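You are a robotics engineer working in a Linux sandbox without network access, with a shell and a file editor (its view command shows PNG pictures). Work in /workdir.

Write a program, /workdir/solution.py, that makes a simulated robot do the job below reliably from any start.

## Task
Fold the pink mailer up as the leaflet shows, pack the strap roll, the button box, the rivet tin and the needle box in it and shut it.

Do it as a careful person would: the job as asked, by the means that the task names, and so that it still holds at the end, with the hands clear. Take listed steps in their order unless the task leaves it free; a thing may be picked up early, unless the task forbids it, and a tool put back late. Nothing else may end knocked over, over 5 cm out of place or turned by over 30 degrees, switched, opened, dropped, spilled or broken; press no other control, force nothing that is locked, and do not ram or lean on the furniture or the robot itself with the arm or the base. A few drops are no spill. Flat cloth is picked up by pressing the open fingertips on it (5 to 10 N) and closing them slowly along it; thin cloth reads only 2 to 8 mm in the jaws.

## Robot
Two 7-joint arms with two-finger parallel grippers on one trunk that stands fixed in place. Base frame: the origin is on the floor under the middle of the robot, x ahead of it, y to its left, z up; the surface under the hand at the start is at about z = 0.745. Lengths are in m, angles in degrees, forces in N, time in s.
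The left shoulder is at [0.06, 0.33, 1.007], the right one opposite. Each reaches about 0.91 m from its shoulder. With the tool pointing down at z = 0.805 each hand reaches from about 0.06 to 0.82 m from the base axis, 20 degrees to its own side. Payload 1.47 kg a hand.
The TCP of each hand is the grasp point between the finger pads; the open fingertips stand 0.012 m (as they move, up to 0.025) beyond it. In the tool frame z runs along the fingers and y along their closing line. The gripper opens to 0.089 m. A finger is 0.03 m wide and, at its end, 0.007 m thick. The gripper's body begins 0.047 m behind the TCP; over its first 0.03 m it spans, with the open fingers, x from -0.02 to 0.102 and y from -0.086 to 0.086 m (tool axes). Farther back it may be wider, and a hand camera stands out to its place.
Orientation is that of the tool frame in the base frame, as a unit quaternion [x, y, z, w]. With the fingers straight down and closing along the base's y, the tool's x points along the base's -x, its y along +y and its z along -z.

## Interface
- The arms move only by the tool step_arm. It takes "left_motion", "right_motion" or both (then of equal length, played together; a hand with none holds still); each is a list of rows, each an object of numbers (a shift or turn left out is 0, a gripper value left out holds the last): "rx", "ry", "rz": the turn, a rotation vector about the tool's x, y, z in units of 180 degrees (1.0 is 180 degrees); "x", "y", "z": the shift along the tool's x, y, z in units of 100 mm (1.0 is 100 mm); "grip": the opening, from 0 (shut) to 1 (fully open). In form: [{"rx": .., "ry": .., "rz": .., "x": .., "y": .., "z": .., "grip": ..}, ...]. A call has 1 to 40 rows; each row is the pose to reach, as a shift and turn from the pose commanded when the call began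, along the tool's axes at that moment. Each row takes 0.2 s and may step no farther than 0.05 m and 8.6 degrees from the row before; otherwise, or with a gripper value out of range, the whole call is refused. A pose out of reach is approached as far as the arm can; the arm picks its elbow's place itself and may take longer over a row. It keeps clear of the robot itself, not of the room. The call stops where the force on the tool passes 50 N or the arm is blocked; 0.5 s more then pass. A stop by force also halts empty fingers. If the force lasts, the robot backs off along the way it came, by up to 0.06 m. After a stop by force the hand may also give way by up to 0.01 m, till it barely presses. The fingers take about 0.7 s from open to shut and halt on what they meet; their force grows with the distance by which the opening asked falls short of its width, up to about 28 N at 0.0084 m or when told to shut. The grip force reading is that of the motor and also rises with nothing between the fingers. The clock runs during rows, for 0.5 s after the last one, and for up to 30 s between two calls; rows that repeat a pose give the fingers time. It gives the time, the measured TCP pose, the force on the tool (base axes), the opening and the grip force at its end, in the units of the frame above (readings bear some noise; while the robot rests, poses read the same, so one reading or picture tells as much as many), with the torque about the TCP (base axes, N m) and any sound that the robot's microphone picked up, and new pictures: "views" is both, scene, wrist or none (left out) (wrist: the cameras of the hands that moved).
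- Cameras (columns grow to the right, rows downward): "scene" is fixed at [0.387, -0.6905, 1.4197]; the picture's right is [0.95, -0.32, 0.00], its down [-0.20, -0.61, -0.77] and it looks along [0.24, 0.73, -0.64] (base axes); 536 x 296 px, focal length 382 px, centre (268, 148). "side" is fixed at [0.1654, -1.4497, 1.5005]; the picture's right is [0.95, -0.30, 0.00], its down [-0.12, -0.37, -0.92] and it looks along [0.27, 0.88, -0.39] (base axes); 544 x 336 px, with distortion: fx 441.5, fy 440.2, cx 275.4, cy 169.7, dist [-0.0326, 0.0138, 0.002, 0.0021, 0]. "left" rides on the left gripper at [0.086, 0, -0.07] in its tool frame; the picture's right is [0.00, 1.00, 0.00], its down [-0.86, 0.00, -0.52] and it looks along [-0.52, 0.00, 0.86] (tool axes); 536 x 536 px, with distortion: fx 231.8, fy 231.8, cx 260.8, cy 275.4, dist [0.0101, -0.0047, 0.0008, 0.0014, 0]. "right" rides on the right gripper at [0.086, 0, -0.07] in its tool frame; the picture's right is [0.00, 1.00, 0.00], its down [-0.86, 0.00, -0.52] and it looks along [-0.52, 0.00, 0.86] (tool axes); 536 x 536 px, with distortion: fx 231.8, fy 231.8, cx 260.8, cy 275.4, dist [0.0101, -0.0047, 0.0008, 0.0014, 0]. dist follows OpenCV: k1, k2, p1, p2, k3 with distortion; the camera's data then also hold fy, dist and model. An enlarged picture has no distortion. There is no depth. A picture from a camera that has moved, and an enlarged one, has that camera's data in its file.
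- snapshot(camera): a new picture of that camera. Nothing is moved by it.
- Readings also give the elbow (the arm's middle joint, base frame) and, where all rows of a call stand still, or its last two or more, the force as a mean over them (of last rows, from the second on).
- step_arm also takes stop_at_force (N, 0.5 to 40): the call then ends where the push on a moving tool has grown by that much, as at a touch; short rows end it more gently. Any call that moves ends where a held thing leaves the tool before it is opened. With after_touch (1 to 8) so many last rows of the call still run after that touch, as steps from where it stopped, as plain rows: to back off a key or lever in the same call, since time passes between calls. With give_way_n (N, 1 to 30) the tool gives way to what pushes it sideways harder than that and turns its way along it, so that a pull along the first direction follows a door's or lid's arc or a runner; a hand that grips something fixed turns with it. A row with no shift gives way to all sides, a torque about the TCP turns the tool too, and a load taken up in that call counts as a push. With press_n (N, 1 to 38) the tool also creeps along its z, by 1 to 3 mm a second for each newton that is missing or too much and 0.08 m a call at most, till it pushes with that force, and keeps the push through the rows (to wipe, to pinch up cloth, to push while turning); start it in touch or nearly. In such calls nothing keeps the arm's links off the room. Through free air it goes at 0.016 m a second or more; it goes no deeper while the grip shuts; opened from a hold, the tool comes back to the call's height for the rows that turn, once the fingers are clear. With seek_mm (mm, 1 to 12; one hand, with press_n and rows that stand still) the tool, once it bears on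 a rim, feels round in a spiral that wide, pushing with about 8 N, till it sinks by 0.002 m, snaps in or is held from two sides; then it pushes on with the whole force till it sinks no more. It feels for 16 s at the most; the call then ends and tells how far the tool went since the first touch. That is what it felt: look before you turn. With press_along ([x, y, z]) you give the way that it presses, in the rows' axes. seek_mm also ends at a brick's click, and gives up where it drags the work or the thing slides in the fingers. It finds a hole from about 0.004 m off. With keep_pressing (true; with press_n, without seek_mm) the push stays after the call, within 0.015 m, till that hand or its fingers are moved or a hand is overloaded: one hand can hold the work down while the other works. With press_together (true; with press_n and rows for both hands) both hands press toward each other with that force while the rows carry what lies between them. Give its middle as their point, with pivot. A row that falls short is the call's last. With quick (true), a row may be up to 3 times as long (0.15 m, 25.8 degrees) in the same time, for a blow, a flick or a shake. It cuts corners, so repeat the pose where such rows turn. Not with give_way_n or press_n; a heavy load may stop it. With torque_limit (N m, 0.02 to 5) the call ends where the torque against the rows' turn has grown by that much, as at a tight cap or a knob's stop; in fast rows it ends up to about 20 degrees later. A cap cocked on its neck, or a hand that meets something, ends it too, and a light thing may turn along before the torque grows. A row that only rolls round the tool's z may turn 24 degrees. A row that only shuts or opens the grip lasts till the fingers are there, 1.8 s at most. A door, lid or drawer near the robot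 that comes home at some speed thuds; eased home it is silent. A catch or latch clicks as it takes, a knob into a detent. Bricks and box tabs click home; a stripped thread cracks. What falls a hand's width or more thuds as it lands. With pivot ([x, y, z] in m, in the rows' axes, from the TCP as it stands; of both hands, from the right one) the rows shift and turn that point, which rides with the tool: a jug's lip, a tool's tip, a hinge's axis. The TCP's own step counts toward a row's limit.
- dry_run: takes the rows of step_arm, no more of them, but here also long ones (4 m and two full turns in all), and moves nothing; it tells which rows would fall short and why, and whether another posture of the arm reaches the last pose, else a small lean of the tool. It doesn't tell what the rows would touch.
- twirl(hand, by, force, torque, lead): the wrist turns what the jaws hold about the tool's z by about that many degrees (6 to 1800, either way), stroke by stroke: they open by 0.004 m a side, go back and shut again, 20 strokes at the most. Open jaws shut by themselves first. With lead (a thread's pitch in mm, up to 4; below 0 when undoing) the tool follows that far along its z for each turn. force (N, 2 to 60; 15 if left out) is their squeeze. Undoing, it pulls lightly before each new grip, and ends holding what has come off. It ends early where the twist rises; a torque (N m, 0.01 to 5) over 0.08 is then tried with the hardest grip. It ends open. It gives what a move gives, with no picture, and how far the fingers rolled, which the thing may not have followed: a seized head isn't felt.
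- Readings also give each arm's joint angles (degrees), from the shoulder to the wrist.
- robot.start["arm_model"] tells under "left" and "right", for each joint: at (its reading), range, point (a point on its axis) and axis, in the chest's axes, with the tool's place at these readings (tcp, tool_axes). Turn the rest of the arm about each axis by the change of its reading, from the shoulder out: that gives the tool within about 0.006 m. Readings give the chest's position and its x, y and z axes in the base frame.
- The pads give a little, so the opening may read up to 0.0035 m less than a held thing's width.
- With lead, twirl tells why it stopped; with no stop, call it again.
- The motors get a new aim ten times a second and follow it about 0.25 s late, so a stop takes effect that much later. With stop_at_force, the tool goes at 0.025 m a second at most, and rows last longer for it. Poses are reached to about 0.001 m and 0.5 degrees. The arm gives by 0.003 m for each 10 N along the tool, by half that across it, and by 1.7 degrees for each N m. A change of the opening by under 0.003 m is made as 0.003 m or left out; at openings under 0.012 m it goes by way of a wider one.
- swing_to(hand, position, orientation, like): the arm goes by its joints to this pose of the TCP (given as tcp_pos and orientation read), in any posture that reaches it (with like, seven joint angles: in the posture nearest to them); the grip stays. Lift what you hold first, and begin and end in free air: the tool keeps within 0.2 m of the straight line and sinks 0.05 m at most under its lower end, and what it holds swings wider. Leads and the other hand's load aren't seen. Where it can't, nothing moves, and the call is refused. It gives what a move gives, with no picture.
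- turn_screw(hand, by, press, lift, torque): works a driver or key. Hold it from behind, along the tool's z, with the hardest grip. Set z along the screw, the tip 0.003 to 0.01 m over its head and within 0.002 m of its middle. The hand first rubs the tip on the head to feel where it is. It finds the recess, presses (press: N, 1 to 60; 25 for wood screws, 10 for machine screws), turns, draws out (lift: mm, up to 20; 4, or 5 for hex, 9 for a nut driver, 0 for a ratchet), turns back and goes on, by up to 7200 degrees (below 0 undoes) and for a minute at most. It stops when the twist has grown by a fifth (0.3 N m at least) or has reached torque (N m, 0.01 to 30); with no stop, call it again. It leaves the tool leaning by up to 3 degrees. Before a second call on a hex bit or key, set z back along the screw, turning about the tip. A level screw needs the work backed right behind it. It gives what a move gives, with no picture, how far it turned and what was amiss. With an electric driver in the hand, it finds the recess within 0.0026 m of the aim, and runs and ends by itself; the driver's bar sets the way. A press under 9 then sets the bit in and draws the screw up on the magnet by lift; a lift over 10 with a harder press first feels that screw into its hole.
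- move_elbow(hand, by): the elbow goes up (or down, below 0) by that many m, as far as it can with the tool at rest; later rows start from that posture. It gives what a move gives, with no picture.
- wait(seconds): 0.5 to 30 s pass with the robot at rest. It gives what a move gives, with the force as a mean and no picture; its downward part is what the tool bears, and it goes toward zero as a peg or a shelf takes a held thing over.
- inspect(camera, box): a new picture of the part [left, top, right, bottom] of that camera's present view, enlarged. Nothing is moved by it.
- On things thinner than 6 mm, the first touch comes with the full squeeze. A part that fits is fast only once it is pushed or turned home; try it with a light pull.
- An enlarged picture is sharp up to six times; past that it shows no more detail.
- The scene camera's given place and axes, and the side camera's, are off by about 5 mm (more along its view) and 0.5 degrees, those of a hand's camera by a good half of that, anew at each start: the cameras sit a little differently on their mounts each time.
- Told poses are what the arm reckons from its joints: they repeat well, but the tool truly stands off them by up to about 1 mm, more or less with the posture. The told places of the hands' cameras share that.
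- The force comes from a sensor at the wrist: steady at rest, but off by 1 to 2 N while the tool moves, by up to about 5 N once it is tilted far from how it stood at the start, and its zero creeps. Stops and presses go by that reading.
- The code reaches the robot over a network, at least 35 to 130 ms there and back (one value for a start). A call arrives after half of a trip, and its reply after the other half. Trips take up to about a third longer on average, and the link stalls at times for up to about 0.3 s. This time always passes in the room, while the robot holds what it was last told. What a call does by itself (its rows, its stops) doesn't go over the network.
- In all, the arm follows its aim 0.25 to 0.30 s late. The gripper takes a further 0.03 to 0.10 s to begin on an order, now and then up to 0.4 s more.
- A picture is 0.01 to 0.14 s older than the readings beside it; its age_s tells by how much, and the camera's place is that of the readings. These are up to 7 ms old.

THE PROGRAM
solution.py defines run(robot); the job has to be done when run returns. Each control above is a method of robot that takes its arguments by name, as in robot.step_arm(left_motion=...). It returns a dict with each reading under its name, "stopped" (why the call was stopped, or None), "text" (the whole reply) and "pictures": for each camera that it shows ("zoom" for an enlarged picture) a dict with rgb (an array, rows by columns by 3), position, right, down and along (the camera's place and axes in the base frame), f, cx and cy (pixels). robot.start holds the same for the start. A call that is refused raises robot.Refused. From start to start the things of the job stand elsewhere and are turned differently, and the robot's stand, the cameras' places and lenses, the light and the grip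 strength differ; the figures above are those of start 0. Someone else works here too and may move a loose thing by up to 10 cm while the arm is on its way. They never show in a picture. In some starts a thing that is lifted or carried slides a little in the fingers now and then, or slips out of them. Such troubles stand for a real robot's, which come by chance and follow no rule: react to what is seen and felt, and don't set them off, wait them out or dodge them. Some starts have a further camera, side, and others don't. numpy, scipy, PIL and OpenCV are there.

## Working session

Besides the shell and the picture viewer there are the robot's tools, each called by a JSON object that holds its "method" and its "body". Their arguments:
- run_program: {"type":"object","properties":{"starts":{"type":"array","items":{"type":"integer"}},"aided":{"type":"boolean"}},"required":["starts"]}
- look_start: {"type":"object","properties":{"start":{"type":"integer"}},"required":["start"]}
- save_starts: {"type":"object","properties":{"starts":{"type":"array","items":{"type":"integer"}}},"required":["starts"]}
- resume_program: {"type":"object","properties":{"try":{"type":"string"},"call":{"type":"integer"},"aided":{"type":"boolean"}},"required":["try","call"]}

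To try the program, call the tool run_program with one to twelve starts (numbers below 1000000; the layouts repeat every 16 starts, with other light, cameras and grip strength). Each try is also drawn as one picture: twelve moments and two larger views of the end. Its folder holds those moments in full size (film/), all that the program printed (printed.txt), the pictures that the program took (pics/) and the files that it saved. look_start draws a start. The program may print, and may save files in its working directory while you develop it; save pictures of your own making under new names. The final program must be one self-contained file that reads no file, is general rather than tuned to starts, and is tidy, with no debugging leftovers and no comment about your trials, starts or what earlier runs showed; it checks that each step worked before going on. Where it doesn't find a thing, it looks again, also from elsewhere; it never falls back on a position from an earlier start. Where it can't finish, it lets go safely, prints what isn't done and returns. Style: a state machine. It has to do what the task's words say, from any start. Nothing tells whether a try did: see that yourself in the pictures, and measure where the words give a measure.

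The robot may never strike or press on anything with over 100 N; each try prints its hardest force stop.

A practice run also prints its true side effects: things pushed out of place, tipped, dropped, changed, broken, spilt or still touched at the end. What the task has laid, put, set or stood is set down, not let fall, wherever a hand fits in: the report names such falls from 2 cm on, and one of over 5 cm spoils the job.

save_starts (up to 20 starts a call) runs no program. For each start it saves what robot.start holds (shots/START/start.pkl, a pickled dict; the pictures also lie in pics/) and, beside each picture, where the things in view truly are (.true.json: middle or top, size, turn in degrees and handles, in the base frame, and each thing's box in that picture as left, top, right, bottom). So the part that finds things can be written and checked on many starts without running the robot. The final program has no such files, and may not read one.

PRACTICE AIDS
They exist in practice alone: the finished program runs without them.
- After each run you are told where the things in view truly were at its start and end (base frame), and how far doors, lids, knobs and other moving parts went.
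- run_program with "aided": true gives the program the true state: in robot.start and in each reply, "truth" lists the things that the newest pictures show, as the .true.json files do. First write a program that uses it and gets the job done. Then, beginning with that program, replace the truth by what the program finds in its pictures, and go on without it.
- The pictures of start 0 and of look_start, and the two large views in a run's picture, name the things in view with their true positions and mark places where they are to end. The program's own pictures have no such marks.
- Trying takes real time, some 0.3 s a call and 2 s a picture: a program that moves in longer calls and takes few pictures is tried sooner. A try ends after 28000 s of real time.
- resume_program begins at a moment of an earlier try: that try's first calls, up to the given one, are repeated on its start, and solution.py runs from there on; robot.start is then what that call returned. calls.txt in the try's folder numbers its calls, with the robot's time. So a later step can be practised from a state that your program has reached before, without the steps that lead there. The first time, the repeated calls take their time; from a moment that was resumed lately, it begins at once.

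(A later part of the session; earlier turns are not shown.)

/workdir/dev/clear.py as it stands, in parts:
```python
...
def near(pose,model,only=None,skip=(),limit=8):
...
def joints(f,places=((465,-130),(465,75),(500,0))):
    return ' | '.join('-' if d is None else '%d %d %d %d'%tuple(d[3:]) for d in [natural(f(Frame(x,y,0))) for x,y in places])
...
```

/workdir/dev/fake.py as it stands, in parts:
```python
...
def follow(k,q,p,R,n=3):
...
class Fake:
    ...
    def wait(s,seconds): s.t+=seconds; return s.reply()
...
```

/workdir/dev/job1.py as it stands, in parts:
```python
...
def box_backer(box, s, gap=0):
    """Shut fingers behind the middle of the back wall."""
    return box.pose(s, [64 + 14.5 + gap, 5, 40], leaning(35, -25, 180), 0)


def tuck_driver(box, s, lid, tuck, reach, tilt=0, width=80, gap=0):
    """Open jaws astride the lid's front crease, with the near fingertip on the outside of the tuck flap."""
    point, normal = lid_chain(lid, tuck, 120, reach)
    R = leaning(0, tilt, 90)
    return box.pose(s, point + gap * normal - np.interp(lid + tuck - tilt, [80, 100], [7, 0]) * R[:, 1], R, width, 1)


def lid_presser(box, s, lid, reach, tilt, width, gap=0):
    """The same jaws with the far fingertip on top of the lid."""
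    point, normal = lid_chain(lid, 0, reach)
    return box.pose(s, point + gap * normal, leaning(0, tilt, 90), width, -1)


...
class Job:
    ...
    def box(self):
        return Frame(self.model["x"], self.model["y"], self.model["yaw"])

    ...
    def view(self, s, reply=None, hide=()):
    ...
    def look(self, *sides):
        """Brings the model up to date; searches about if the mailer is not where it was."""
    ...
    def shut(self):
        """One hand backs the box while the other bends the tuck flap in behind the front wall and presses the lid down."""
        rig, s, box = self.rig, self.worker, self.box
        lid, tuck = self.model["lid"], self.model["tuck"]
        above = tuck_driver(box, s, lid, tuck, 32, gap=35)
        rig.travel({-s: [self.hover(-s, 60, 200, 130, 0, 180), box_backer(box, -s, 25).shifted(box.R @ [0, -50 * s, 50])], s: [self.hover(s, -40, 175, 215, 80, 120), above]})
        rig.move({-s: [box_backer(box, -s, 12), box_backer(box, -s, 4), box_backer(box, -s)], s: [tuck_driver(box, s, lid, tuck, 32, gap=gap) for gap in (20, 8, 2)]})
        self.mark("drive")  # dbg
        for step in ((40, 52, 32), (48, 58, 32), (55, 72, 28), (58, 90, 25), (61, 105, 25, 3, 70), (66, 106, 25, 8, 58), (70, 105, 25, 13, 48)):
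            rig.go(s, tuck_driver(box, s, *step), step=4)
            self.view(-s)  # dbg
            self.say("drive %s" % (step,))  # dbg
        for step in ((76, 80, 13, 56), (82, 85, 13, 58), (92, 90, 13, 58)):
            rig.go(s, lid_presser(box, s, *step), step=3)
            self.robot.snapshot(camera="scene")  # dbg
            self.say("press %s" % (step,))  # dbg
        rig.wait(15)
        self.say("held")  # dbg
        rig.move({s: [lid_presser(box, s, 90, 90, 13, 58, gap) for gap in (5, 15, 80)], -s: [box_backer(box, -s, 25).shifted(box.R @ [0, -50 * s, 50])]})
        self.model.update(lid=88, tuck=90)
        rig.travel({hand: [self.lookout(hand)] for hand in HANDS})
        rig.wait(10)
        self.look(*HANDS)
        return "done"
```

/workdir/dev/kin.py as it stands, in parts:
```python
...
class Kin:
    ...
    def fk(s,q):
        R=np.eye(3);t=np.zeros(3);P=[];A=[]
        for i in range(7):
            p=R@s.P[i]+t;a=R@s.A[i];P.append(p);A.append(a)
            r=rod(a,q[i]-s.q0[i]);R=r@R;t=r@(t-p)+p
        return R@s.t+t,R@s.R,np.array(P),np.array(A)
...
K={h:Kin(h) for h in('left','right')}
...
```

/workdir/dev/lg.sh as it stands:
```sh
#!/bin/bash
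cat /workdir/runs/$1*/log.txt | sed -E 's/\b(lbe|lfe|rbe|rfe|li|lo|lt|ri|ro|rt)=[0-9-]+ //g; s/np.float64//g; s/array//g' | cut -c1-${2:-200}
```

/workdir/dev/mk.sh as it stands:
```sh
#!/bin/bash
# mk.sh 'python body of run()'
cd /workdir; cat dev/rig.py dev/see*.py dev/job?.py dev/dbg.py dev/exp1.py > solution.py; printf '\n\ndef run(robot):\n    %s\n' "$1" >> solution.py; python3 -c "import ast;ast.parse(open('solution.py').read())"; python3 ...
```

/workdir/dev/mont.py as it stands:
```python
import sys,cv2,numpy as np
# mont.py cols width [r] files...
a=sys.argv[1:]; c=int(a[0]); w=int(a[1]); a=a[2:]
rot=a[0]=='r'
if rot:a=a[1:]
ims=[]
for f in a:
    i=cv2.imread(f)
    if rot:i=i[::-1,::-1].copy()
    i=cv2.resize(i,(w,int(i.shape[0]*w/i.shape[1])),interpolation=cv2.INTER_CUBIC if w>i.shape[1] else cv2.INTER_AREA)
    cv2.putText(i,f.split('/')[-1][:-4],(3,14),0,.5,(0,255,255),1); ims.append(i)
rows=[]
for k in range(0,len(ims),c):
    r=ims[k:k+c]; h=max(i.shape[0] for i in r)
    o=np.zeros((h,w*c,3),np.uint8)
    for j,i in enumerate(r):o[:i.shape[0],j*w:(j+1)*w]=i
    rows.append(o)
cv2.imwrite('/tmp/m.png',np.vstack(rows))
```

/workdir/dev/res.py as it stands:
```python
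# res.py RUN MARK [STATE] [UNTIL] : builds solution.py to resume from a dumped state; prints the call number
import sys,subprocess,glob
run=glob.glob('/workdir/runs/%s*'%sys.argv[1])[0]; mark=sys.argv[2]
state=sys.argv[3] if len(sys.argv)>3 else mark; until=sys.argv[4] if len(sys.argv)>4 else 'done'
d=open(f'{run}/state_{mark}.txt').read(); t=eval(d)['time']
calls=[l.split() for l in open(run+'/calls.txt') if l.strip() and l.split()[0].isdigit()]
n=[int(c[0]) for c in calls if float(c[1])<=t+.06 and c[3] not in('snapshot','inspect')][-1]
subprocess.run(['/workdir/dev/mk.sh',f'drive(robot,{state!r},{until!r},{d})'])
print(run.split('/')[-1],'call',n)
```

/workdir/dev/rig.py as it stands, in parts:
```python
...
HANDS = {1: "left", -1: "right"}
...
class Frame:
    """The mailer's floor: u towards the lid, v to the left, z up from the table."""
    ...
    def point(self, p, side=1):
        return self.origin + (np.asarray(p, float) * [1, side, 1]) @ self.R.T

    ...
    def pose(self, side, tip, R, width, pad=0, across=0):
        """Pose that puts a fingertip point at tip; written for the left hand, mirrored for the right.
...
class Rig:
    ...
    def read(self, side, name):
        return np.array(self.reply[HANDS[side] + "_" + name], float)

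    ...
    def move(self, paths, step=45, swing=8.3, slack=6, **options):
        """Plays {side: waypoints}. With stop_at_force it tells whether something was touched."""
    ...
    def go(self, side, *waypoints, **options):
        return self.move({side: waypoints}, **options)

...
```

{"method": "resume_program", "body": {"try": "053_start0", "call": 199, "aided": true}}

```text
start 0: the program ran to its end; ended at 502 s after 82 calls; force stops 0; side effects: none; picture: runs/055_start0/film.png
truly, at the start (base frame, m): pink mailer middle [0.556, 0.065, 0.746], turned -90.0 degrees; strap roll middle [0.654, 0.399, 0.76], turned -93.0 degrees; pink mailer inside top [0.56, 0.065, 0.748], turned -90.0 degrees; button box middle [0.565, 0.408, 0.759], turned -99.0 degrees; rivet tin middle [0.653, -0.275, 0.759], turned -88.0 degrees; needle box middle [0.563, -0.274, 0.758], turned -93.0 degrees; pink mailer left front ear middle [0.464, 0.188, 0.746], turned to -0.0 degrees (shut 90.0, open 0.0); pink mailer front wall middle [0.463, 0.065, 0.746], turned to 0.0 degrees (shut 90.0, open 0.0); pink mailer left outer wall middle [0.556, 0.195, 0.746], turned to 0.0 degrees (shut 90.0, open 0.0); pink mailer left wall top middle [0.556, 0.23, 0.746], turned to 0.0 degrees (shut 90.0, open 0.0); pink mailer right front ear middle [0.464, -0.057, 0.746], turned to -0.0 degrees (shut 90.0, open 0.0); pink mailer left inner wall middle [0.556, 0.264, 0.746], turned to 0.0 degrees (shut 90.0, open 0.0); pink mailer right inner wall middle [0.555, -0.134, 0.746], turned to 0.0 degrees (shut 90.0, open 0.0); pink mailer right wall top middle [0.556, -0.1, 0.746], turned to 0.0 degrees (shut 90.0, open 0.0); pink mailer right outer wall middle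 [0.556, -0.065, 0.746], turned to 0.0 degrees (shut 90.0, open 0.0); pink mailer left back ear middle [0.647, 0.187, 0.746], turned to 0.0 degrees (shut 90.0, open 0.0)
truly, at the end (base frame, m): pink mailer middle [0.487, 0.068, 0.746], turned -94.0 degrees; strap roll middle [0.519, 0.103, 0.758], turned -139.0 degrees; button box middle [0.468, 0.108, 0.757], turned 85.0 degrees; needle box middle [0.466, 0.031, 0.756], turned -94.0 degrees; pink mailer right lid wing middle [0.478, -0.016, 0.825], turned to 96.4 degrees (shut 90.0, open 0.0); pink mailer left lid wing middle [0.49, 0.153, 0.825], turned to 95.9 degrees (shut 90.0, open 0.0); pink mailer right wall top middle [0.48, -0.027, 0.809], turned to 90.9 degrees (shut 90.0, open 0.0); pink mailer left wall top middle [0.494, 0.163, 0.809], turned to 91.9 degrees (shut 90.0, open 0.0); pink mailer right outer wall middle [0.48, -0.03, 0.778], turned to 89.6 degrees (shut 90.0, open 0.0); pink mailer left outer wall middle [0.495, 0.167, 0.778], turned to 89.6 degrees (shut 90.0, open 0.0); pink mailer right inner wall middle [0.48, -0.023, 0.778], turned to 88.4 degrees (shut 90.0, open 0.0); pink mailer left inner wall middle [0.494, 0.159, 0.778], turned to 87.4 degrees (shut 90.0, open 0.0); pink mailer tuck flap middle [0.421, 0.073, 0.87], turned to 47.9 degrees (shut 90.0, open 0.0); pink mailer lid middle [0.498, 0.068, 0.843], turned to 54.4 degrees (shut 90.0, open 0.0); pink mailer front wall middle [0.426, 0.073, 0.778], turned to 91.0 degrees (shut 90.0, open 0.0); pink mailer back wall middle [0.548, 0.064, 0.778], turned to 91.2 degrees (shut 90.0, open 0.0)
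truly, parts that move: pink mailer left front ear turns from 90 (shut) to 0 (open) degrees: -0 at the start, -0 to 89.6 on the way, 89.5 at the end; pink mailer front wall turns from 90 (shut) to 0 (open) degrees: 0 at the start, 0 to 91.2 on the way, 91 at the end; pink mailer left outer wall turns from 90 (shut) to 0 (open) degrees: 0 at the start, 0 to 89.6 on the way, 89.6 at the end; pink mailer left wall top turns from 90 (shut) to 0 (open) degrees: 0 at the start, 0 to 92.6 on the way, 91.9 at the end; pink mailer right front ear turns from 90 (shut) to 0 (open) degrees: -0 at the start, -0 to 89.6 on the way, 89.5 at the end; pink mailer left inner wall turns from 90 (shut) to 0 (open) degrees: 0 at the start, 0 to 87.4 on the way, 87.4 at the end; pink mailer right inner wall turns from 90 (shut) to 0 (open) degrees: 0 at the start, 0 to 88.4 on the way, 88.4 at the end; pink mailer right wall top turns from 90 (shut) to 0 (open) degrees: 0 at the start, 0 to 91.8 on the way, 90.9 at the end
TROUBLE the mailer does not look as it should
```

```bash
cd /workdir; dev/lg.sh 055
```

```text
== wings 370.4
373 SEEN 486.4 67.4 y-3.4 b=89 f=89 mis 0.01 | f=89 | 488 68 746 y-4 t0 | L -0.5 -0.1 0.6 R -0.4 0.1 -0.3 
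377 SEEN 483.5 68.2 y-3.1 b=89 f=89 mis 0.01 | b=89 f=89 | 487 68 748 y-3 t1 | L -0.6 -0.1 0.3 R 0.7 0.8 1.9 
382 wing 40 | f=91 lw=33 | 486 69 749 y-3 t3 | L 1.3 2.2 -0.6 R -3.5 -0.4 7.6 
384 wing 90 | f=91 lw=98 | 487 68 750 y-4 t3 | L 0.9 3.2 -0.5 R -2.6 -0.6 7.7 
390 wing over w 11.1 | f=89 lw=168 | 487 67 747 y-4 t0 | L 0.0 1.6 0.2 R -1.4 -0.7 6.5 
394 SEEN 484.8 67.9 y-4.4 b=91 f=90 mis 0.02 | b=90 f=88 lw=96 | 487 68 747 y-3 t0 | L -0.4 -0.4 0.6 R -1.3 -0.1 6.7 
400 SEEN 487.5 68.8 y-3.3 b=91 f=90 mis 0.01 | f=89 lw=96 | 487 68 746 y-3 t0 | L -0.6 0.2 0.9 R -0.6 0.2 -0.3 
404 SEEN 488.9 69.3 y-4.3 b=90 f=89 mis 0.01 | b=90 f=89 lw=96 | 488 68 748 y-4 t1 | L 0.5 -0.6 2.9 R -0.4 0.1 -0.4 
408 wing 40 | f=90 lw=96 rw=30 | 487 68 748 y-4 t2 | L -4.3 1.5 10.0 R 0.6 -1.9 -0.7 
410 wing 90 | f=91 rw=97 | 488 69 749 y-3 t3 | L -3.6 1.3 9.7 R 0.2 -1.9 -1.7 
417 wing over w 11.1 | f=89 rw=168 | 489 69 747 y-3 t0 | L -1.5 1.4 8.5 R -1.1 -0.9 -0.6 
423 SEEN 491.1 69.2 y-4.1 b=90 f=89 mis 0.05 | b=90 f=89 lw=96 rw=97 | 489 69 747 y-4 t0 | L -1.2 1.1 7.6 R -0.5 -0.2 -0.3 
== tuck 422.7
426 SEEN 490.3 69.6 y-3.9 b=90 f=89 mis 0.02 | f=89 lw=96 rw=97 | 488 69 746 y-4 t0 | L -0.5 0.3 0.4 R -0.5 0.0 -0.4 
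433 pinched w 3.3 | lw=96 rw=97 | 489 69 746 y-4 t0 | L -0.3 0.2 0.0 R -0.4 0.2 -0.2 
435 rolled 0.33 | lw=96 l=15 rw=97 t=29 | 490 69 746 y-4 t0 | L -0.7 1.4 2.7 R -0.5 0.2 -0.3 
437 rolled 0.66 | lw=96 l=34 rw=96 t=56 | 492 69 747 y-5 t0 | L -0.4 0.0 0.8 R 0.0 -0.1 -0.2 
439 rolled 1.00 | f=89 lw=96 l=53 rw=96 t=85 | 492 69 747 y-5 t0 | L -0.6 0.4 0.1 R -0.2 0.0 -0.2 
449 SEEN 491.6 67.7 y-3.2 b=93 f=93 l=30 t=45 mis 0.09 | lw=96 l=29 rw=96 t=47 | 491 68 746 y-5 t0 | L -1.1 0.3 0.6 R -0.6 0.2 -0.2 
== shut 449.1
457 drive (40, 52, 32) | b=91 lw=96 l=39 rw=96 t=49 | 491 68 746 y-5 t0 | L -0.8 0.1 1.3 R -0.5 0.4 -0.5 
459 drive (48, 58, 32) | b=91 f=89 lw=96 l=48 rw=96 t=51 | 492 68 746 y-5 t0 | L -1.4 0.5 1.6 R -0.3 0.3 -0.3 
460 drive (55, 72, 28) | b=91 f=89 lw=96 l=54 rw=96 t=65 | 494 68 746 y-4 t0 | L -3.2 -0.7 2.5 R 0.4 0.2 -0.1 
462 drive (58, 90, 25) | b=91 f=89 lw=96 l=55 rw=96 t=81 | 495 68 746 y-4 t0 | L -5.0 -0.3 3.6 R 1.6 0.0 0.1 
463 drive (61, 105, 25, 3, 70) | b=91 f=89 lw=96 l=58 rw=96 t=94 | 495 68 746 y-4 t0 | L -5.9 -0.5 3.7 R 2.3 0.1 0.2 
464 drive (66, 106, 25, 8, 58) | b=91 f=90 lw=96 l=63 rw=96 t=96 | 496 68 746 y-4 t0 | L -4.9 0.2 2.9 R 2.8 -0.3 0.0 
465 drive (70, 105, 25, 13, 48) | b=91 f=91 lw=96 l=66 rw=96 t=96 | 496 68 746 y-4 t0 | L -3.2 0.5 2.3 R 2.6 -0.4 0.3 
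467 press (76, 80, 13, 56) | b=91 f=91 lw=96 l=73 rw=96 t=68 | 494 68 746 y-4 t0 | L -2.1 0.0 1.3 R 0.6 0.6 0.0 
468 press (82, 85, 13, 58) | b=91 f=91 lw=96 l=79 rw=96 t=55 | 492 68 746 y-4 t0 | L 0.0 -0.3 1.8 R -0.2 0.6 -0.5 
470 press (92, 90, 13, 58) | b=91 f=91 lw=96 l=86 rw=96 t=47 | 489 68 746 y-4 t0 | L 0.4 0.9 7.3 R -0.4 0.8 -0.5 
486 held | b=91 f=91 lw=96 l=87 rw=96 t=46 | 489 68 746 y-4 t0 | L 0.6 0.0 6.9 R -0.3 0.7 -0.4 
500 SEEN 447.9 89.6 y-41.1 b=91 f=102 l=78 t=92 mis 0.38 | b=91 f=91 lw=96 l=54 rw=96 t=48 | 487 68 746 y-4 t0 | L -1.1 0.1 0.5 R -0.6 0.5 -0.2 
500  | b=91 f=91 lw=96 l=54 rw=96 t=48 | 487 68 746 y-4 t0 | L -1.1 0.1 0.5 R -0.6 0.5 -0.2 
```

```bash
cd /workdir; python3 - <<'E'
s=open('dev/job1.py').read()
s=s.replace("return box.pose(s, [64 + 14.5 + gap, 5, 40]","return box.pose(s, [74.5 + gap, 5, 40]")
s=s.replace('''        rig.move({-s: [box_backer(box, -s, 12), box_backer(box, -s, 4), box_backer(box, -s)], s: [tuck_driver(box, s, lid, tuck, 32, gap=gap) for gap in (20, 8, 2)]})
''','''        box = Frame(*box.point([-3, 0, 0])[:2], box.yaw)
        rig.move({-s: [box_backer(box, -s, gap) for gap in (16, 9, 4, 0)], s: [tuck_driver(box, s, lid, tuck, 31, gap=gap) for gap in (25, 15, 8, 2)]})
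''')
s=s.replace('''((40, 52, 32), (48, 58, 32), (55, 72, 28), (58, 90, 25), (61, 105, 25, 3, 70), (66, 106, 25, 8, 58), (70, 105, 25, 13, 48)):
            rig.go(s, tuck_driver(box, s, *step), step=4)''','''((40, 52, 31), (48, 56, 31), (53, 70, 31), (55, 88, 31), (57, 109, 31, 3, 74), (63, 111, 31, 10, 62), (70, 107, 31, 20, 50)):
            rig.go(s, tuck_driver(box, s, *step, gap=-3), step=4)''')
s=s.replace("((76, 80, 13, 56), (82, 85, 13, 58), (92, 90, 13, 58))","((75, 80, 20, 54), (80, 85, 16, 58), (86, 88, 13, 58), (95, 90, 13, 58))")
s=s.replace('''        rig.wait(10)
        self.look(*HANDS)
''','''        self.view(s); self.say("free")  # dbg
        rig.wait(20)
        self.view(s); self.say("later")  # dbg
        self.look(*HANDS)
''')
open('dev/job1.py','w').write(s)
E
python3 - <<'E'
import sys; sys.path.insert(0,"/workdir/dev")
from clear import *
BOX=dict(M,front=89,back=89,**{f'{h} {n}':90 for h in('left','right') for n in('outer','top','inner','front ear','back ear')})
for a in((57, 109, 31, 3, 74), (63, 111, 31, 10, 62), (70, 107, 31, 20, 50)):
    p=tuck_driver(B,1,*a,gap=-3); print('drive',a,near(p,{**BOX,'lid':a[0],'tuck':a[1]}),joints(lambda b:tuck_driver(b,1,*a)),p.p.round())
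for a in((75, 80, 20, 54), (80, 85, 16, 58), (86, 88, 13, 58), (95, 90, 13, 58)):
    p=lid_presser(B,1,*a); print('press',a,near(p,{**BOX,'lid':min(90,a[0]-2),'tuck':177-a[0]}),p.p.round())
E
python3 dev/res.py 053_start0 wings
```

```text
drive (57, 109, 31, 3, 74) ['f+/lid 8', 'f+/tuck -1'] 93 -2 54 -38 | 128 -2 43 -54 | 111 -2 47 -50 [472.  -0. 864.]
drive (63, 111, 31, 10, 62) ['f+/lid 7', 'f+/tuck -1', 'f-/lid 6'] 101 -10 46 -30 | 136 -10 33 -46 | 119 -10 38 -42 [461.  -0. 859.]
drive (70, 107, 31, 20, 50) ['f+/tuck -1', 'f-/lid 0'] 109 -27 38 -14 | 144 -31 23 -25 | 128 -29 27 -23 [445.  -0. 850.]
press (75, 80, 20, 54) ['f+/front 4', 'f-/lid -1'] [432.   0. 843.]
press (80, 85, 16, 58) ['f-/lid -1'] [425.   0. 838.]
press (86, 88, 13, 58) ['f-/lid -1'] [422.   0. 832.]
press (95, 90, 13, 58) ['f-/lid -1'] [419.   0. 818.]
053_start0 call 199
```

{"method": "resume_program", "body": {"try": "053_start0", "call": 199, "aided": true}}

```text
start 0: the program ran to its end; ended at 512 s after 83 calls; force stops 0; side effects: none; picture: runs/056_start0/film.png
truly, at the start (base frame, m): pink mailer middle [0.556, 0.065, 0.746], turned -90.0 degrees; strap roll middle [0.654, 0.399, 0.76], turned -93.0 degrees; pink mailer inside top [0.56, 0.065, 0.748], turned -90.0 degrees; button box middle [0.565, 0.408, 0.759], turned -99.0 degrees; rivet tin middle [0.653, -0.275, 0.759], turned -88.0 degrees; needle box middle [0.563, -0.274, 0.758], turned -93.0 degrees; pink mailer left front ear middle [0.464, 0.188, 0.746], turned to -0.0 degrees (shut 90.0, open 0.0); pink mailer front wall middle [0.463, 0.065, 0.746], turned to 0.0 degrees (shut 90.0, open 0.0); pink mailer left outer wall middle [0.556, 0.195, 0.746], turned to 0.0 degrees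 (shut 90.0, open 0.0); pink mailer left wall top middle [0.556, 0.23, 0.746], turned to 0.0 degrees (shut 90.0, open 0.0); pink mailer right front ear middle [0.464, -0.057, 0.746], turned to -0.0 degrees (shut 90.0, open 0.0); pink mailer left inner wall middle [0.556, 0.264, 0.746], turned to 0.0 degrees (shut 90.0, open 0.0); pink mailer right inner wall middle [0.555, -0.134, 0.746], turned to 0.0 degrees (shut 90.0, open 0.0); pink mailer right wall top middle [0.556, -0.1, 0.746], turned to 0.0 degrees (shut 90.0, open 0.0); pink mailer right outer wall middle [0.556, -0.065, 0.746], turned to 0.0 degrees (shut 90.0, open 0.0); pink mailer left back ear middle [0.647, 0.187, 0.746], turned to 0.0 degrees (shut 90.0, open 0.0)
truly, at the end (base frame, m): strap roll middle [0.516, 0.106, 0.758], turned -139.0 degrees; button box middle [0.464, 0.111, 0.757], turned 85.0 degrees; pink mailer right wall top middle [0.476, -0.024, 0.809], turned to 91.3 degrees (shut 90.0, open 0.0); pink mailer left wall top middle [0.49, 0.166, 0.809], turned to 92.2 degrees (shut 90.0, open 0.0); pink mailer right outer wall middle [0.476, -0.027, 0.778], turned to 89.6 degrees (shut 90.0, open 0.0); pink mailer left outer wall middle [0.49, 0.17, 0.778], turned to 89.6 degrees (shut 90.0, open 0.0); pink mailer left lid wing middle [0.489, 0.157, 0.784], turned to 92.5 degrees (shut 90.0, open 0.0); pink mailer right lid wing middle [0.477, -0.013, 0.784], turned to 96.6 degrees (shut 90.0, open 0.0); pink mailer right inner wall middle [0.476, -0.02, 0.778], turned to 88.0 degrees (shut 90.0, open 0.0); pink mailer left inner wall middle [0.489, 0.162, 0.778], turned to 87.1 degrees (shut 90.0, open 0.0); pink mailer lid middle [0.483, 0.071, 0.807], turned to 91.0 degrees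 (shut 90.0, open 0.0); pink mailer front wall middle [0.421, 0.076, 0.778], turned to 89.2 degrees (shut 90.0, open 0.0); pink mailer tuck flap middle [0.424, 0.076, 0.777], turned to 88.5 degrees (shut 90.0, open 0.0); pink mailer back wall middle [0.543, 0.067, 0.778], turned to 91.2 degrees (shut 90.0, open 0.0); trim tray middle [0.61, 0.404, 0.75], turned -96.0 degrees; notions tray middle [0.608, -0.274, 0.75], turned -90.0 degrees
truly, parts that move: pink mailer left front ear turns from 90 (shut) to 0 (open) degrees: -0 at the start, -0 to 89.6 on the way, 89.5 at the end; pink mailer front wall turns from 90 (shut) to 0 (open) degrees: 0 at the start, 0 to 91.1 on the way, 89.2 at the end; pink mailer left outer wall turns from 90 (shut) to 0 (open) degrees: 0 at the start, 0 to 89.6 on the way, 89.6 at the end; pink mailer left wall top turns from 90 (shut) to 0 (open) degrees: 0 at the start, 0 to 92.6 on the way, 92.2 at the end; pink mailer right front ear turns from 90 (shut) to 0 (open) degrees: -0 at the start, -0 to 89.6 on the way, 89.5 at the end; pink mailer left inner wall turns from 90 (shut) to 0 (open) degrees: 0 at the start, 0 to 87.1 on the way, 87.1 at the end; pink mailer right inner wall turns from 90 (shut) to 0 (open) degrees: 0 at the start, 0 to 88 on the way, 88 at the end; pink mailer right wall top turns from 90 (shut) to 0 (open) degrees: 0 at the start, 0 to 91.8 on the way, 91.3 at the end
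```

```bash
cd /workdir; dev/lg.sh 056 | tail -18
```

```text
438 rolled 1.00 | f=89 lw=93 l=53 rw=97 t=85 | 495 69 748 y-5 t1 | L -0.5 0.7 -0.2 R -0.4 -0.2 -0.2 
448 SEEN 493.1 68.6 y-2.8 b=93 f=92 l=29 t=45 mis 0.08 | lw=93 l=29 rw=97 t=47 | 493 69 746 y-4 t0 | L -0.8 0.5 0.4 R -0.1 -0.2 -0.5 
== shut 448.3
456 drive (40, 52, 31) | b=91 lw=92 l=40 rw=97 t=47 | 487 69 746 y-4 t0 | L -1.0 0.2 0.9 R -0.5 0.4 -0.4 
458 drive (48, 56, 31) | b=91 f=89 lw=92 l=50 rw=97 t=49 | 488 69 746 y-4 t0 | L -0.9 -0.1 1.3 R -0.5 0.5 -0.5 
460 drive (53, 70, 31) | b=91 f=89 lw=92 l=55 rw=97 t=62 | 489 70 746 y-4 t0 | L -3.7 -0.6 3.2 R 0.4 0.4 -0.2 
461 drive (55, 88, 31) | b=91 f=89 lw=92 l=58 rw=97 t=80 | 490 69 746 y-4 t0 | L -6.1 -0.1 4.0 R 2.2 0.5 -0.1 
462 drive (57, 109, 31, 3, 74) | b=91 f=89 lw=92 l=60 rw=97 t=105 | 492 69 746 y-4 t0 | L -7.3 -0.3 4.2 R 3.7 -0.4 1.1 
464 drive (63, 111, 31, 10, 62) | b=91 f=89 lw=92 l=66 rw=97 t=109 | 493 69 746 y-4 t0 | L -6.7 0.6 3.1 R 5.6 1.0 0.0 
465 drive (70, 107, 31, 20, 50) | b=91 f=89 lw=92 l=74 rw=97 t=106 | 492 69 746 y-4 t0 | L -5.7 0.4 2.3 R 4.7 0.6 0.1 
467 press (75, 80, 20, 54) | b=91 f=89 lw=92 l=74 rw=97 t=101 | 488 70 746 y-4 t0 | L -1.3 0.3 0.2 R -0.5 0.4 -0.4 
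468 press (80, 85, 16, 58) | b=91 f=89 lw=92 l=76 rw=97 t=100 | 485 71 746 y-4 t0 | L -0.7 0.9 2.7 R -0.8 0.5 -0.4 
470 press (86, 88, 13, 58) | b=91 f=89 lw=92 l=83 rw=97 t=96 | 483 71 746 y-4 t0 | L -1.0 1.2 2.7 R -0.6 0.4 -0.4 
471 press (95, 90, 13, 58) | b=91 f=89 lw=92 l=91 rw=97 t=88 | 483 71 746 y-4 t0 | L -0.8 0.9 6.0 R -0.6 0.6 -0.5 
487 held | b=91 f=89 lw=92 l=91 rw=97 t=88 | 483 71 746 y-4 t0 | L -0.8 0.6 5.6 R -0.6 0.6 -0.3 
491 free | b=91 f=89 lw=92 l=91 rw=97 t=88 | 483 71 746 y-4 t0 | L -1.0 0.2 0.8 R -0.2 0.3 -0.3 
512 later | b=91 f=89 lw=92 l=91 rw=97 t=88 | 483 71 746 y-4 t0 | L -1.0 0.2 0.6 R 0.0 0.3 -0.1 
512 SEEN 481.9 71.3 y-2.8 b=89 f=92 l=91 t=91 mis 0.03 | b=91 f=89 lw=92 l=91 rw=97 t=88 |  | L -1.0 0.2 0.6 R 0.0 0.3 -0.1 
```

```bash
cd /workdir; cp dev/job1.py dev/old/job1_056.py; python3 dev/mont.py 4 330 $(ls runs/056_start0/fit*.jpg | tail -4) $(ls runs/056_start0/pics/*.png | tail -15 | head -11)  runs/056_start0/film/11*
```

```text
(no output)
```

View /tmp/m.png

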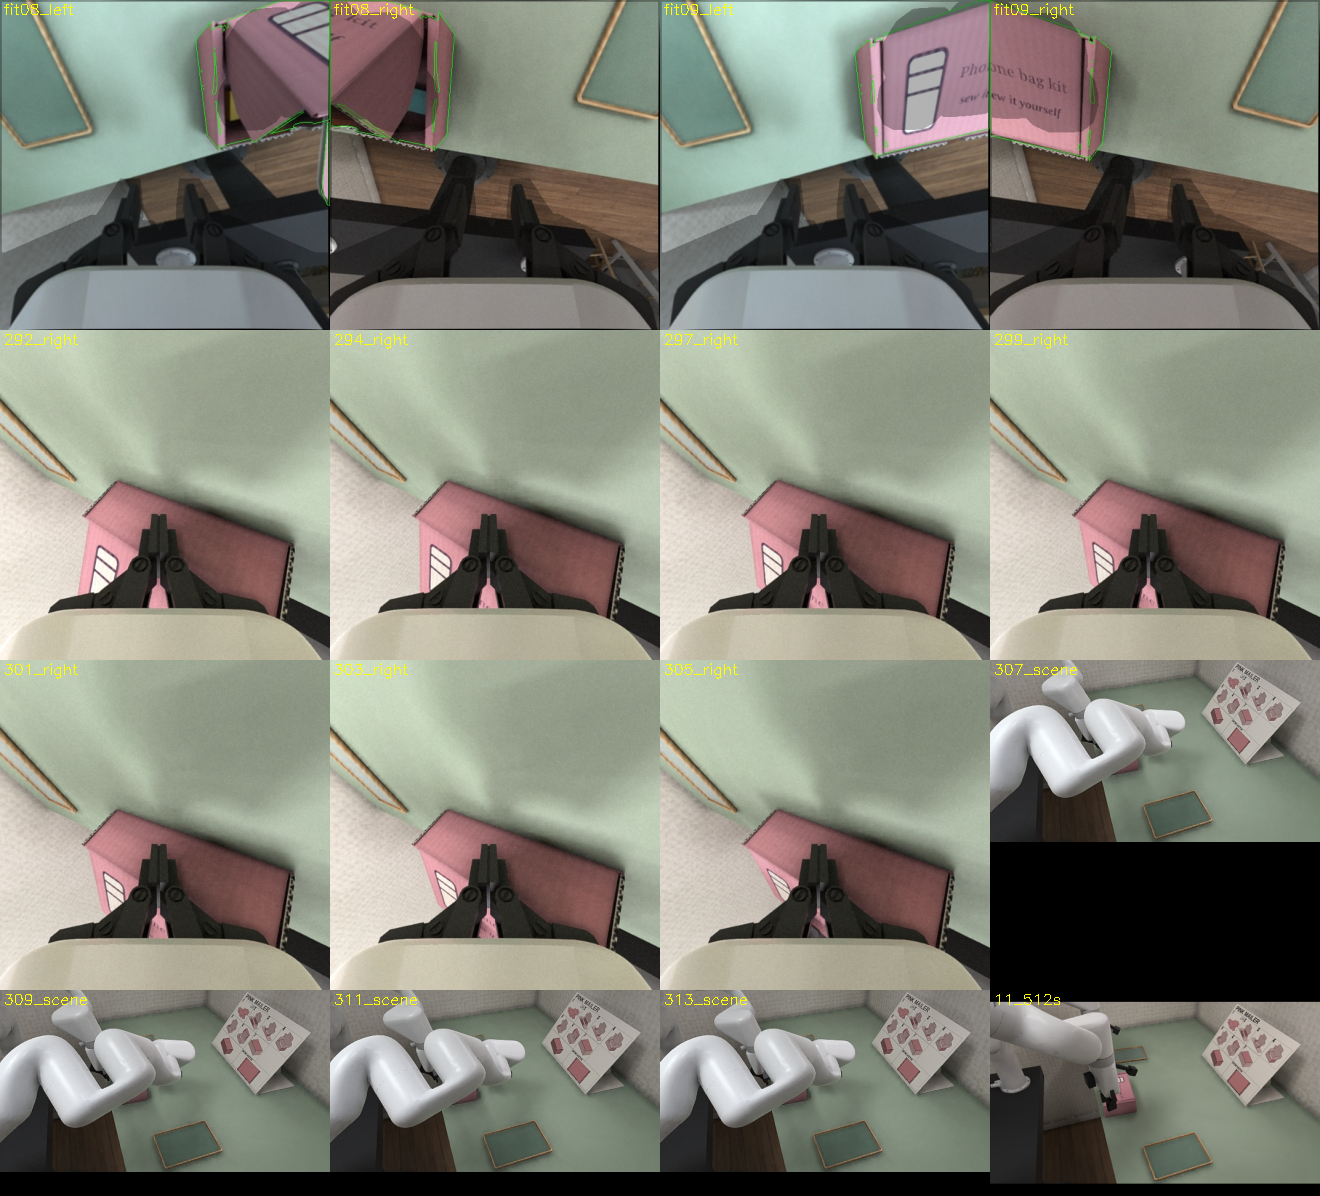

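```bash
cd /workdir; cat > dev/spy.py <<'E'
import sys; sys.path.insert(0,'/workdir/dev')
from fake import *
def load(run):
    f=open(glob.glob(f'/workdir/runs/{run}*')[0]+'/spy.pkl','rb'); out=[]
    while True:
        try: out.append(pickle.load(f))
        except EOFError: return out
def targets(h,q0,rows):
    p0,R0=K[h].fk(q0)[:2]
    return [(p0+R0@np.array([r['x'],r['y'],r['z']])*.1,R0@Rot.from_rotvec(np.pi*np.array([r['rx'],r['ry'],r['rz']])).as_matrix()) for r in rows]
def swivel(h,q):
    P=K[h].fk(q)[2]; a=P[4]-P[0]; a/=np.linalg.norm(a); e=P[3]-P[0]; side=np.cross([0,0,1],a); side/=np.linalg.norm(side); up=np.cross(a,side)
    return np.degrees(np.arctan2(e@side,e@up))*(1 if h=='left' else -1)
if __name__=='__main__':
  for c in load(sys.argv[1]):
    for i,h in enumerate(K):
        q0,q1=np.radians(c['q0'][i]),np.radians(c['q'][i]); rows=c['k'].get(h+'_motion')
        if c['name']=='step_arm' and rows:
            q=q0
            for p,R in targets(h,q0,rows): q,_=follow(K[h],q,p,R,4)
            if abs(swivel(h,q1)-swivel(h,q0))>4 or abs(swivel(h,q)-swivel(h,q0))>4:
                print('%.0f %s %-12s n=%2d sw %4.0f -> %4.0f (minnorm %4.0f) ey %.0f'%(c['t'],h[0],c['where'][0],len(rows),swivel(h,q0),swivel(h,q1),swivel(h,q),1000*abs(K[h].fk(q1)[2][2:4,1]).max()),np.degrees(q1).round().astype(int).tolist())
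        elif c['k'].get('hand')==h: print('%.0f %s %-12s ELBOW sw %4.0f -> %4.0f'%(c['t'],h[0],c['where'][0],swivel(h,q0),swivel(h,q1)))
E
python3 dev/spy.py 056
```

```text
373 r hold         n= 9 sw   -3 ->    2 (minnorm    2) ey 326 [11, 4, 30, 135, 34, 26, -75]
375 r hold         n= 3 sw    2 ->    9 (minnorm    8) ey 317 [8, 17, 33, 136, 34, 15, -79]
381 l wings        n= 8 sw   -4 ->    7 (minnorm    6) ey 423 [-28, 38, 12, 98, 56, 85, -137]
395 l wings        n= 8 sw    7 ->   -5 (minnorm   -6) ey 318 [-12, -12, 24, 139, 6, 52, -10]
398 r release      n= 5 sw    9 ->    2 (minnorm    2) ey 328 [7, 4, 34, 135, 34, 26, -75]
400 r hold         n= 9 sw    2 ->   -3 (minnorm   -3) ey 330 [1, -5, 31, 133, 3, 52, 20]
408 r wings        n= 8 sw   -3 ->    7 (minnorm    7) ey 371 [-18, 27, 16, 118, 74, 68, -141]
420 r wings        n= 8 sw   11 ->    7 (minnorm    7) ey 361 [-16, 23, 19, 127, 80, 64, -145]
422 r wings        n= 8 sw    7 ->   -2 (minnorm   -2) ey 330 [1, -4, 32, 132, 2, 52, 20]
429 l tuck         n=14 sw   -1 ->   15 (minnorm   12) ey 447 [-38, 37, 25, 104, 64, 94, 44]
438 l tuck         n= 7 sw   16 ->   20 (minnorm   20) ey 455 [-44, 37, 34, 131, 65, 78, -116]
445 l tuck         n=13 sw   20 ->   13 (minnorm   14) ey 451 [-46, 31, 26, 122, 60, 93, -48]
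446 l tuck         ELBOW sw   13 ->    6
448 l tuck         n= 8 sw    6 ->   -4 (minnorm   -5) ey 319 [-12, -10, 24, 137, 5, 52, -10]
452 l shut         n= 7 sw   -4 ->    7 (minnorm    8) ey 325 [4, 14, 29, 101, -7, 68, -58]
452 r shut         n= 7 sw   -2 ->   26 (minnorm   25) ey 354 [-6, 49, 36, 81, 17, 64, 22]
488 l shut         n= 4 sw    3 ->   -3 (minnorm   -3) ey 335 [10, -6, 28, 137, -8, 38, -50]
489 r shut         ELBOW sw   26 ->   10
491 r shut         n= 5 sw   10 ->   -0 (minnorm   -1) ey 334 [20, -2, 12, 130, 0, 52, 19]
```

```bash
cd /workdir; ls; ls dev; wc -l dev/*.py; cat dev/mk.sh
```

```text
dev
pics
runs
shots
solution.py
start0
base.py
cam.py
clear.py
dbg.py
exp1.py
fake.py
fakehooks.py
fall.sh
ikwall.py
ikwall2.py
job1.py
kin.py
lg.sh
mk.sh
mont.py
off.py
old
res.py
rig.py
see.py
see2.py
sk1.py
sk2.py
sk3.py
spy.py
t1.py
t2.py
t3.py
t4.py
t5.py
t6.py
t7.py
t8.py
    54 dev/base.py
    16 dev/cam.py
    62 dev/clear.py
    81 dev/dbg.py
     0 dev/exp1.py
    94 dev/fake.py
     1 dev/fakehooks.py
    28 dev/ikwall.py
    21 dev/ikwall2.py
   651 dev/job1.py
    41 dev/kin.py
    18 dev/mont.py
    20 dev/off.py
     9 dev/res.py
   195 dev/rig.py
   279 dev/see.py
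    48 dev/see2.py
    70 dev/sk1.py
    18 dev/sk2.py
    35 dev/sk3.py
    23 dev/spy.py
    26 dev/t1.py
    70 dev/t2.py
    32 dev/t3.py
     2 dev/t4.py
    13 dev/t5.py
     8 dev/t6.py
    29 dev/t7.py
    16 dev/t8.py
  1960 total
#!/bin/bash
# mk.sh 'python body of run()'
cd /workdir; cat dev/rig.py dev/see*.py dev/job?.py dev/dbg.py dev/exp1.py > solution.py; printf '\n\ndef run(robot):\n    %s\n' "$1" >> solution.py; python3 -c "import ast;ast.parse(open('solution.py').read())"; python3 -m pyflakes solution.py 2>/dev/null | head
```

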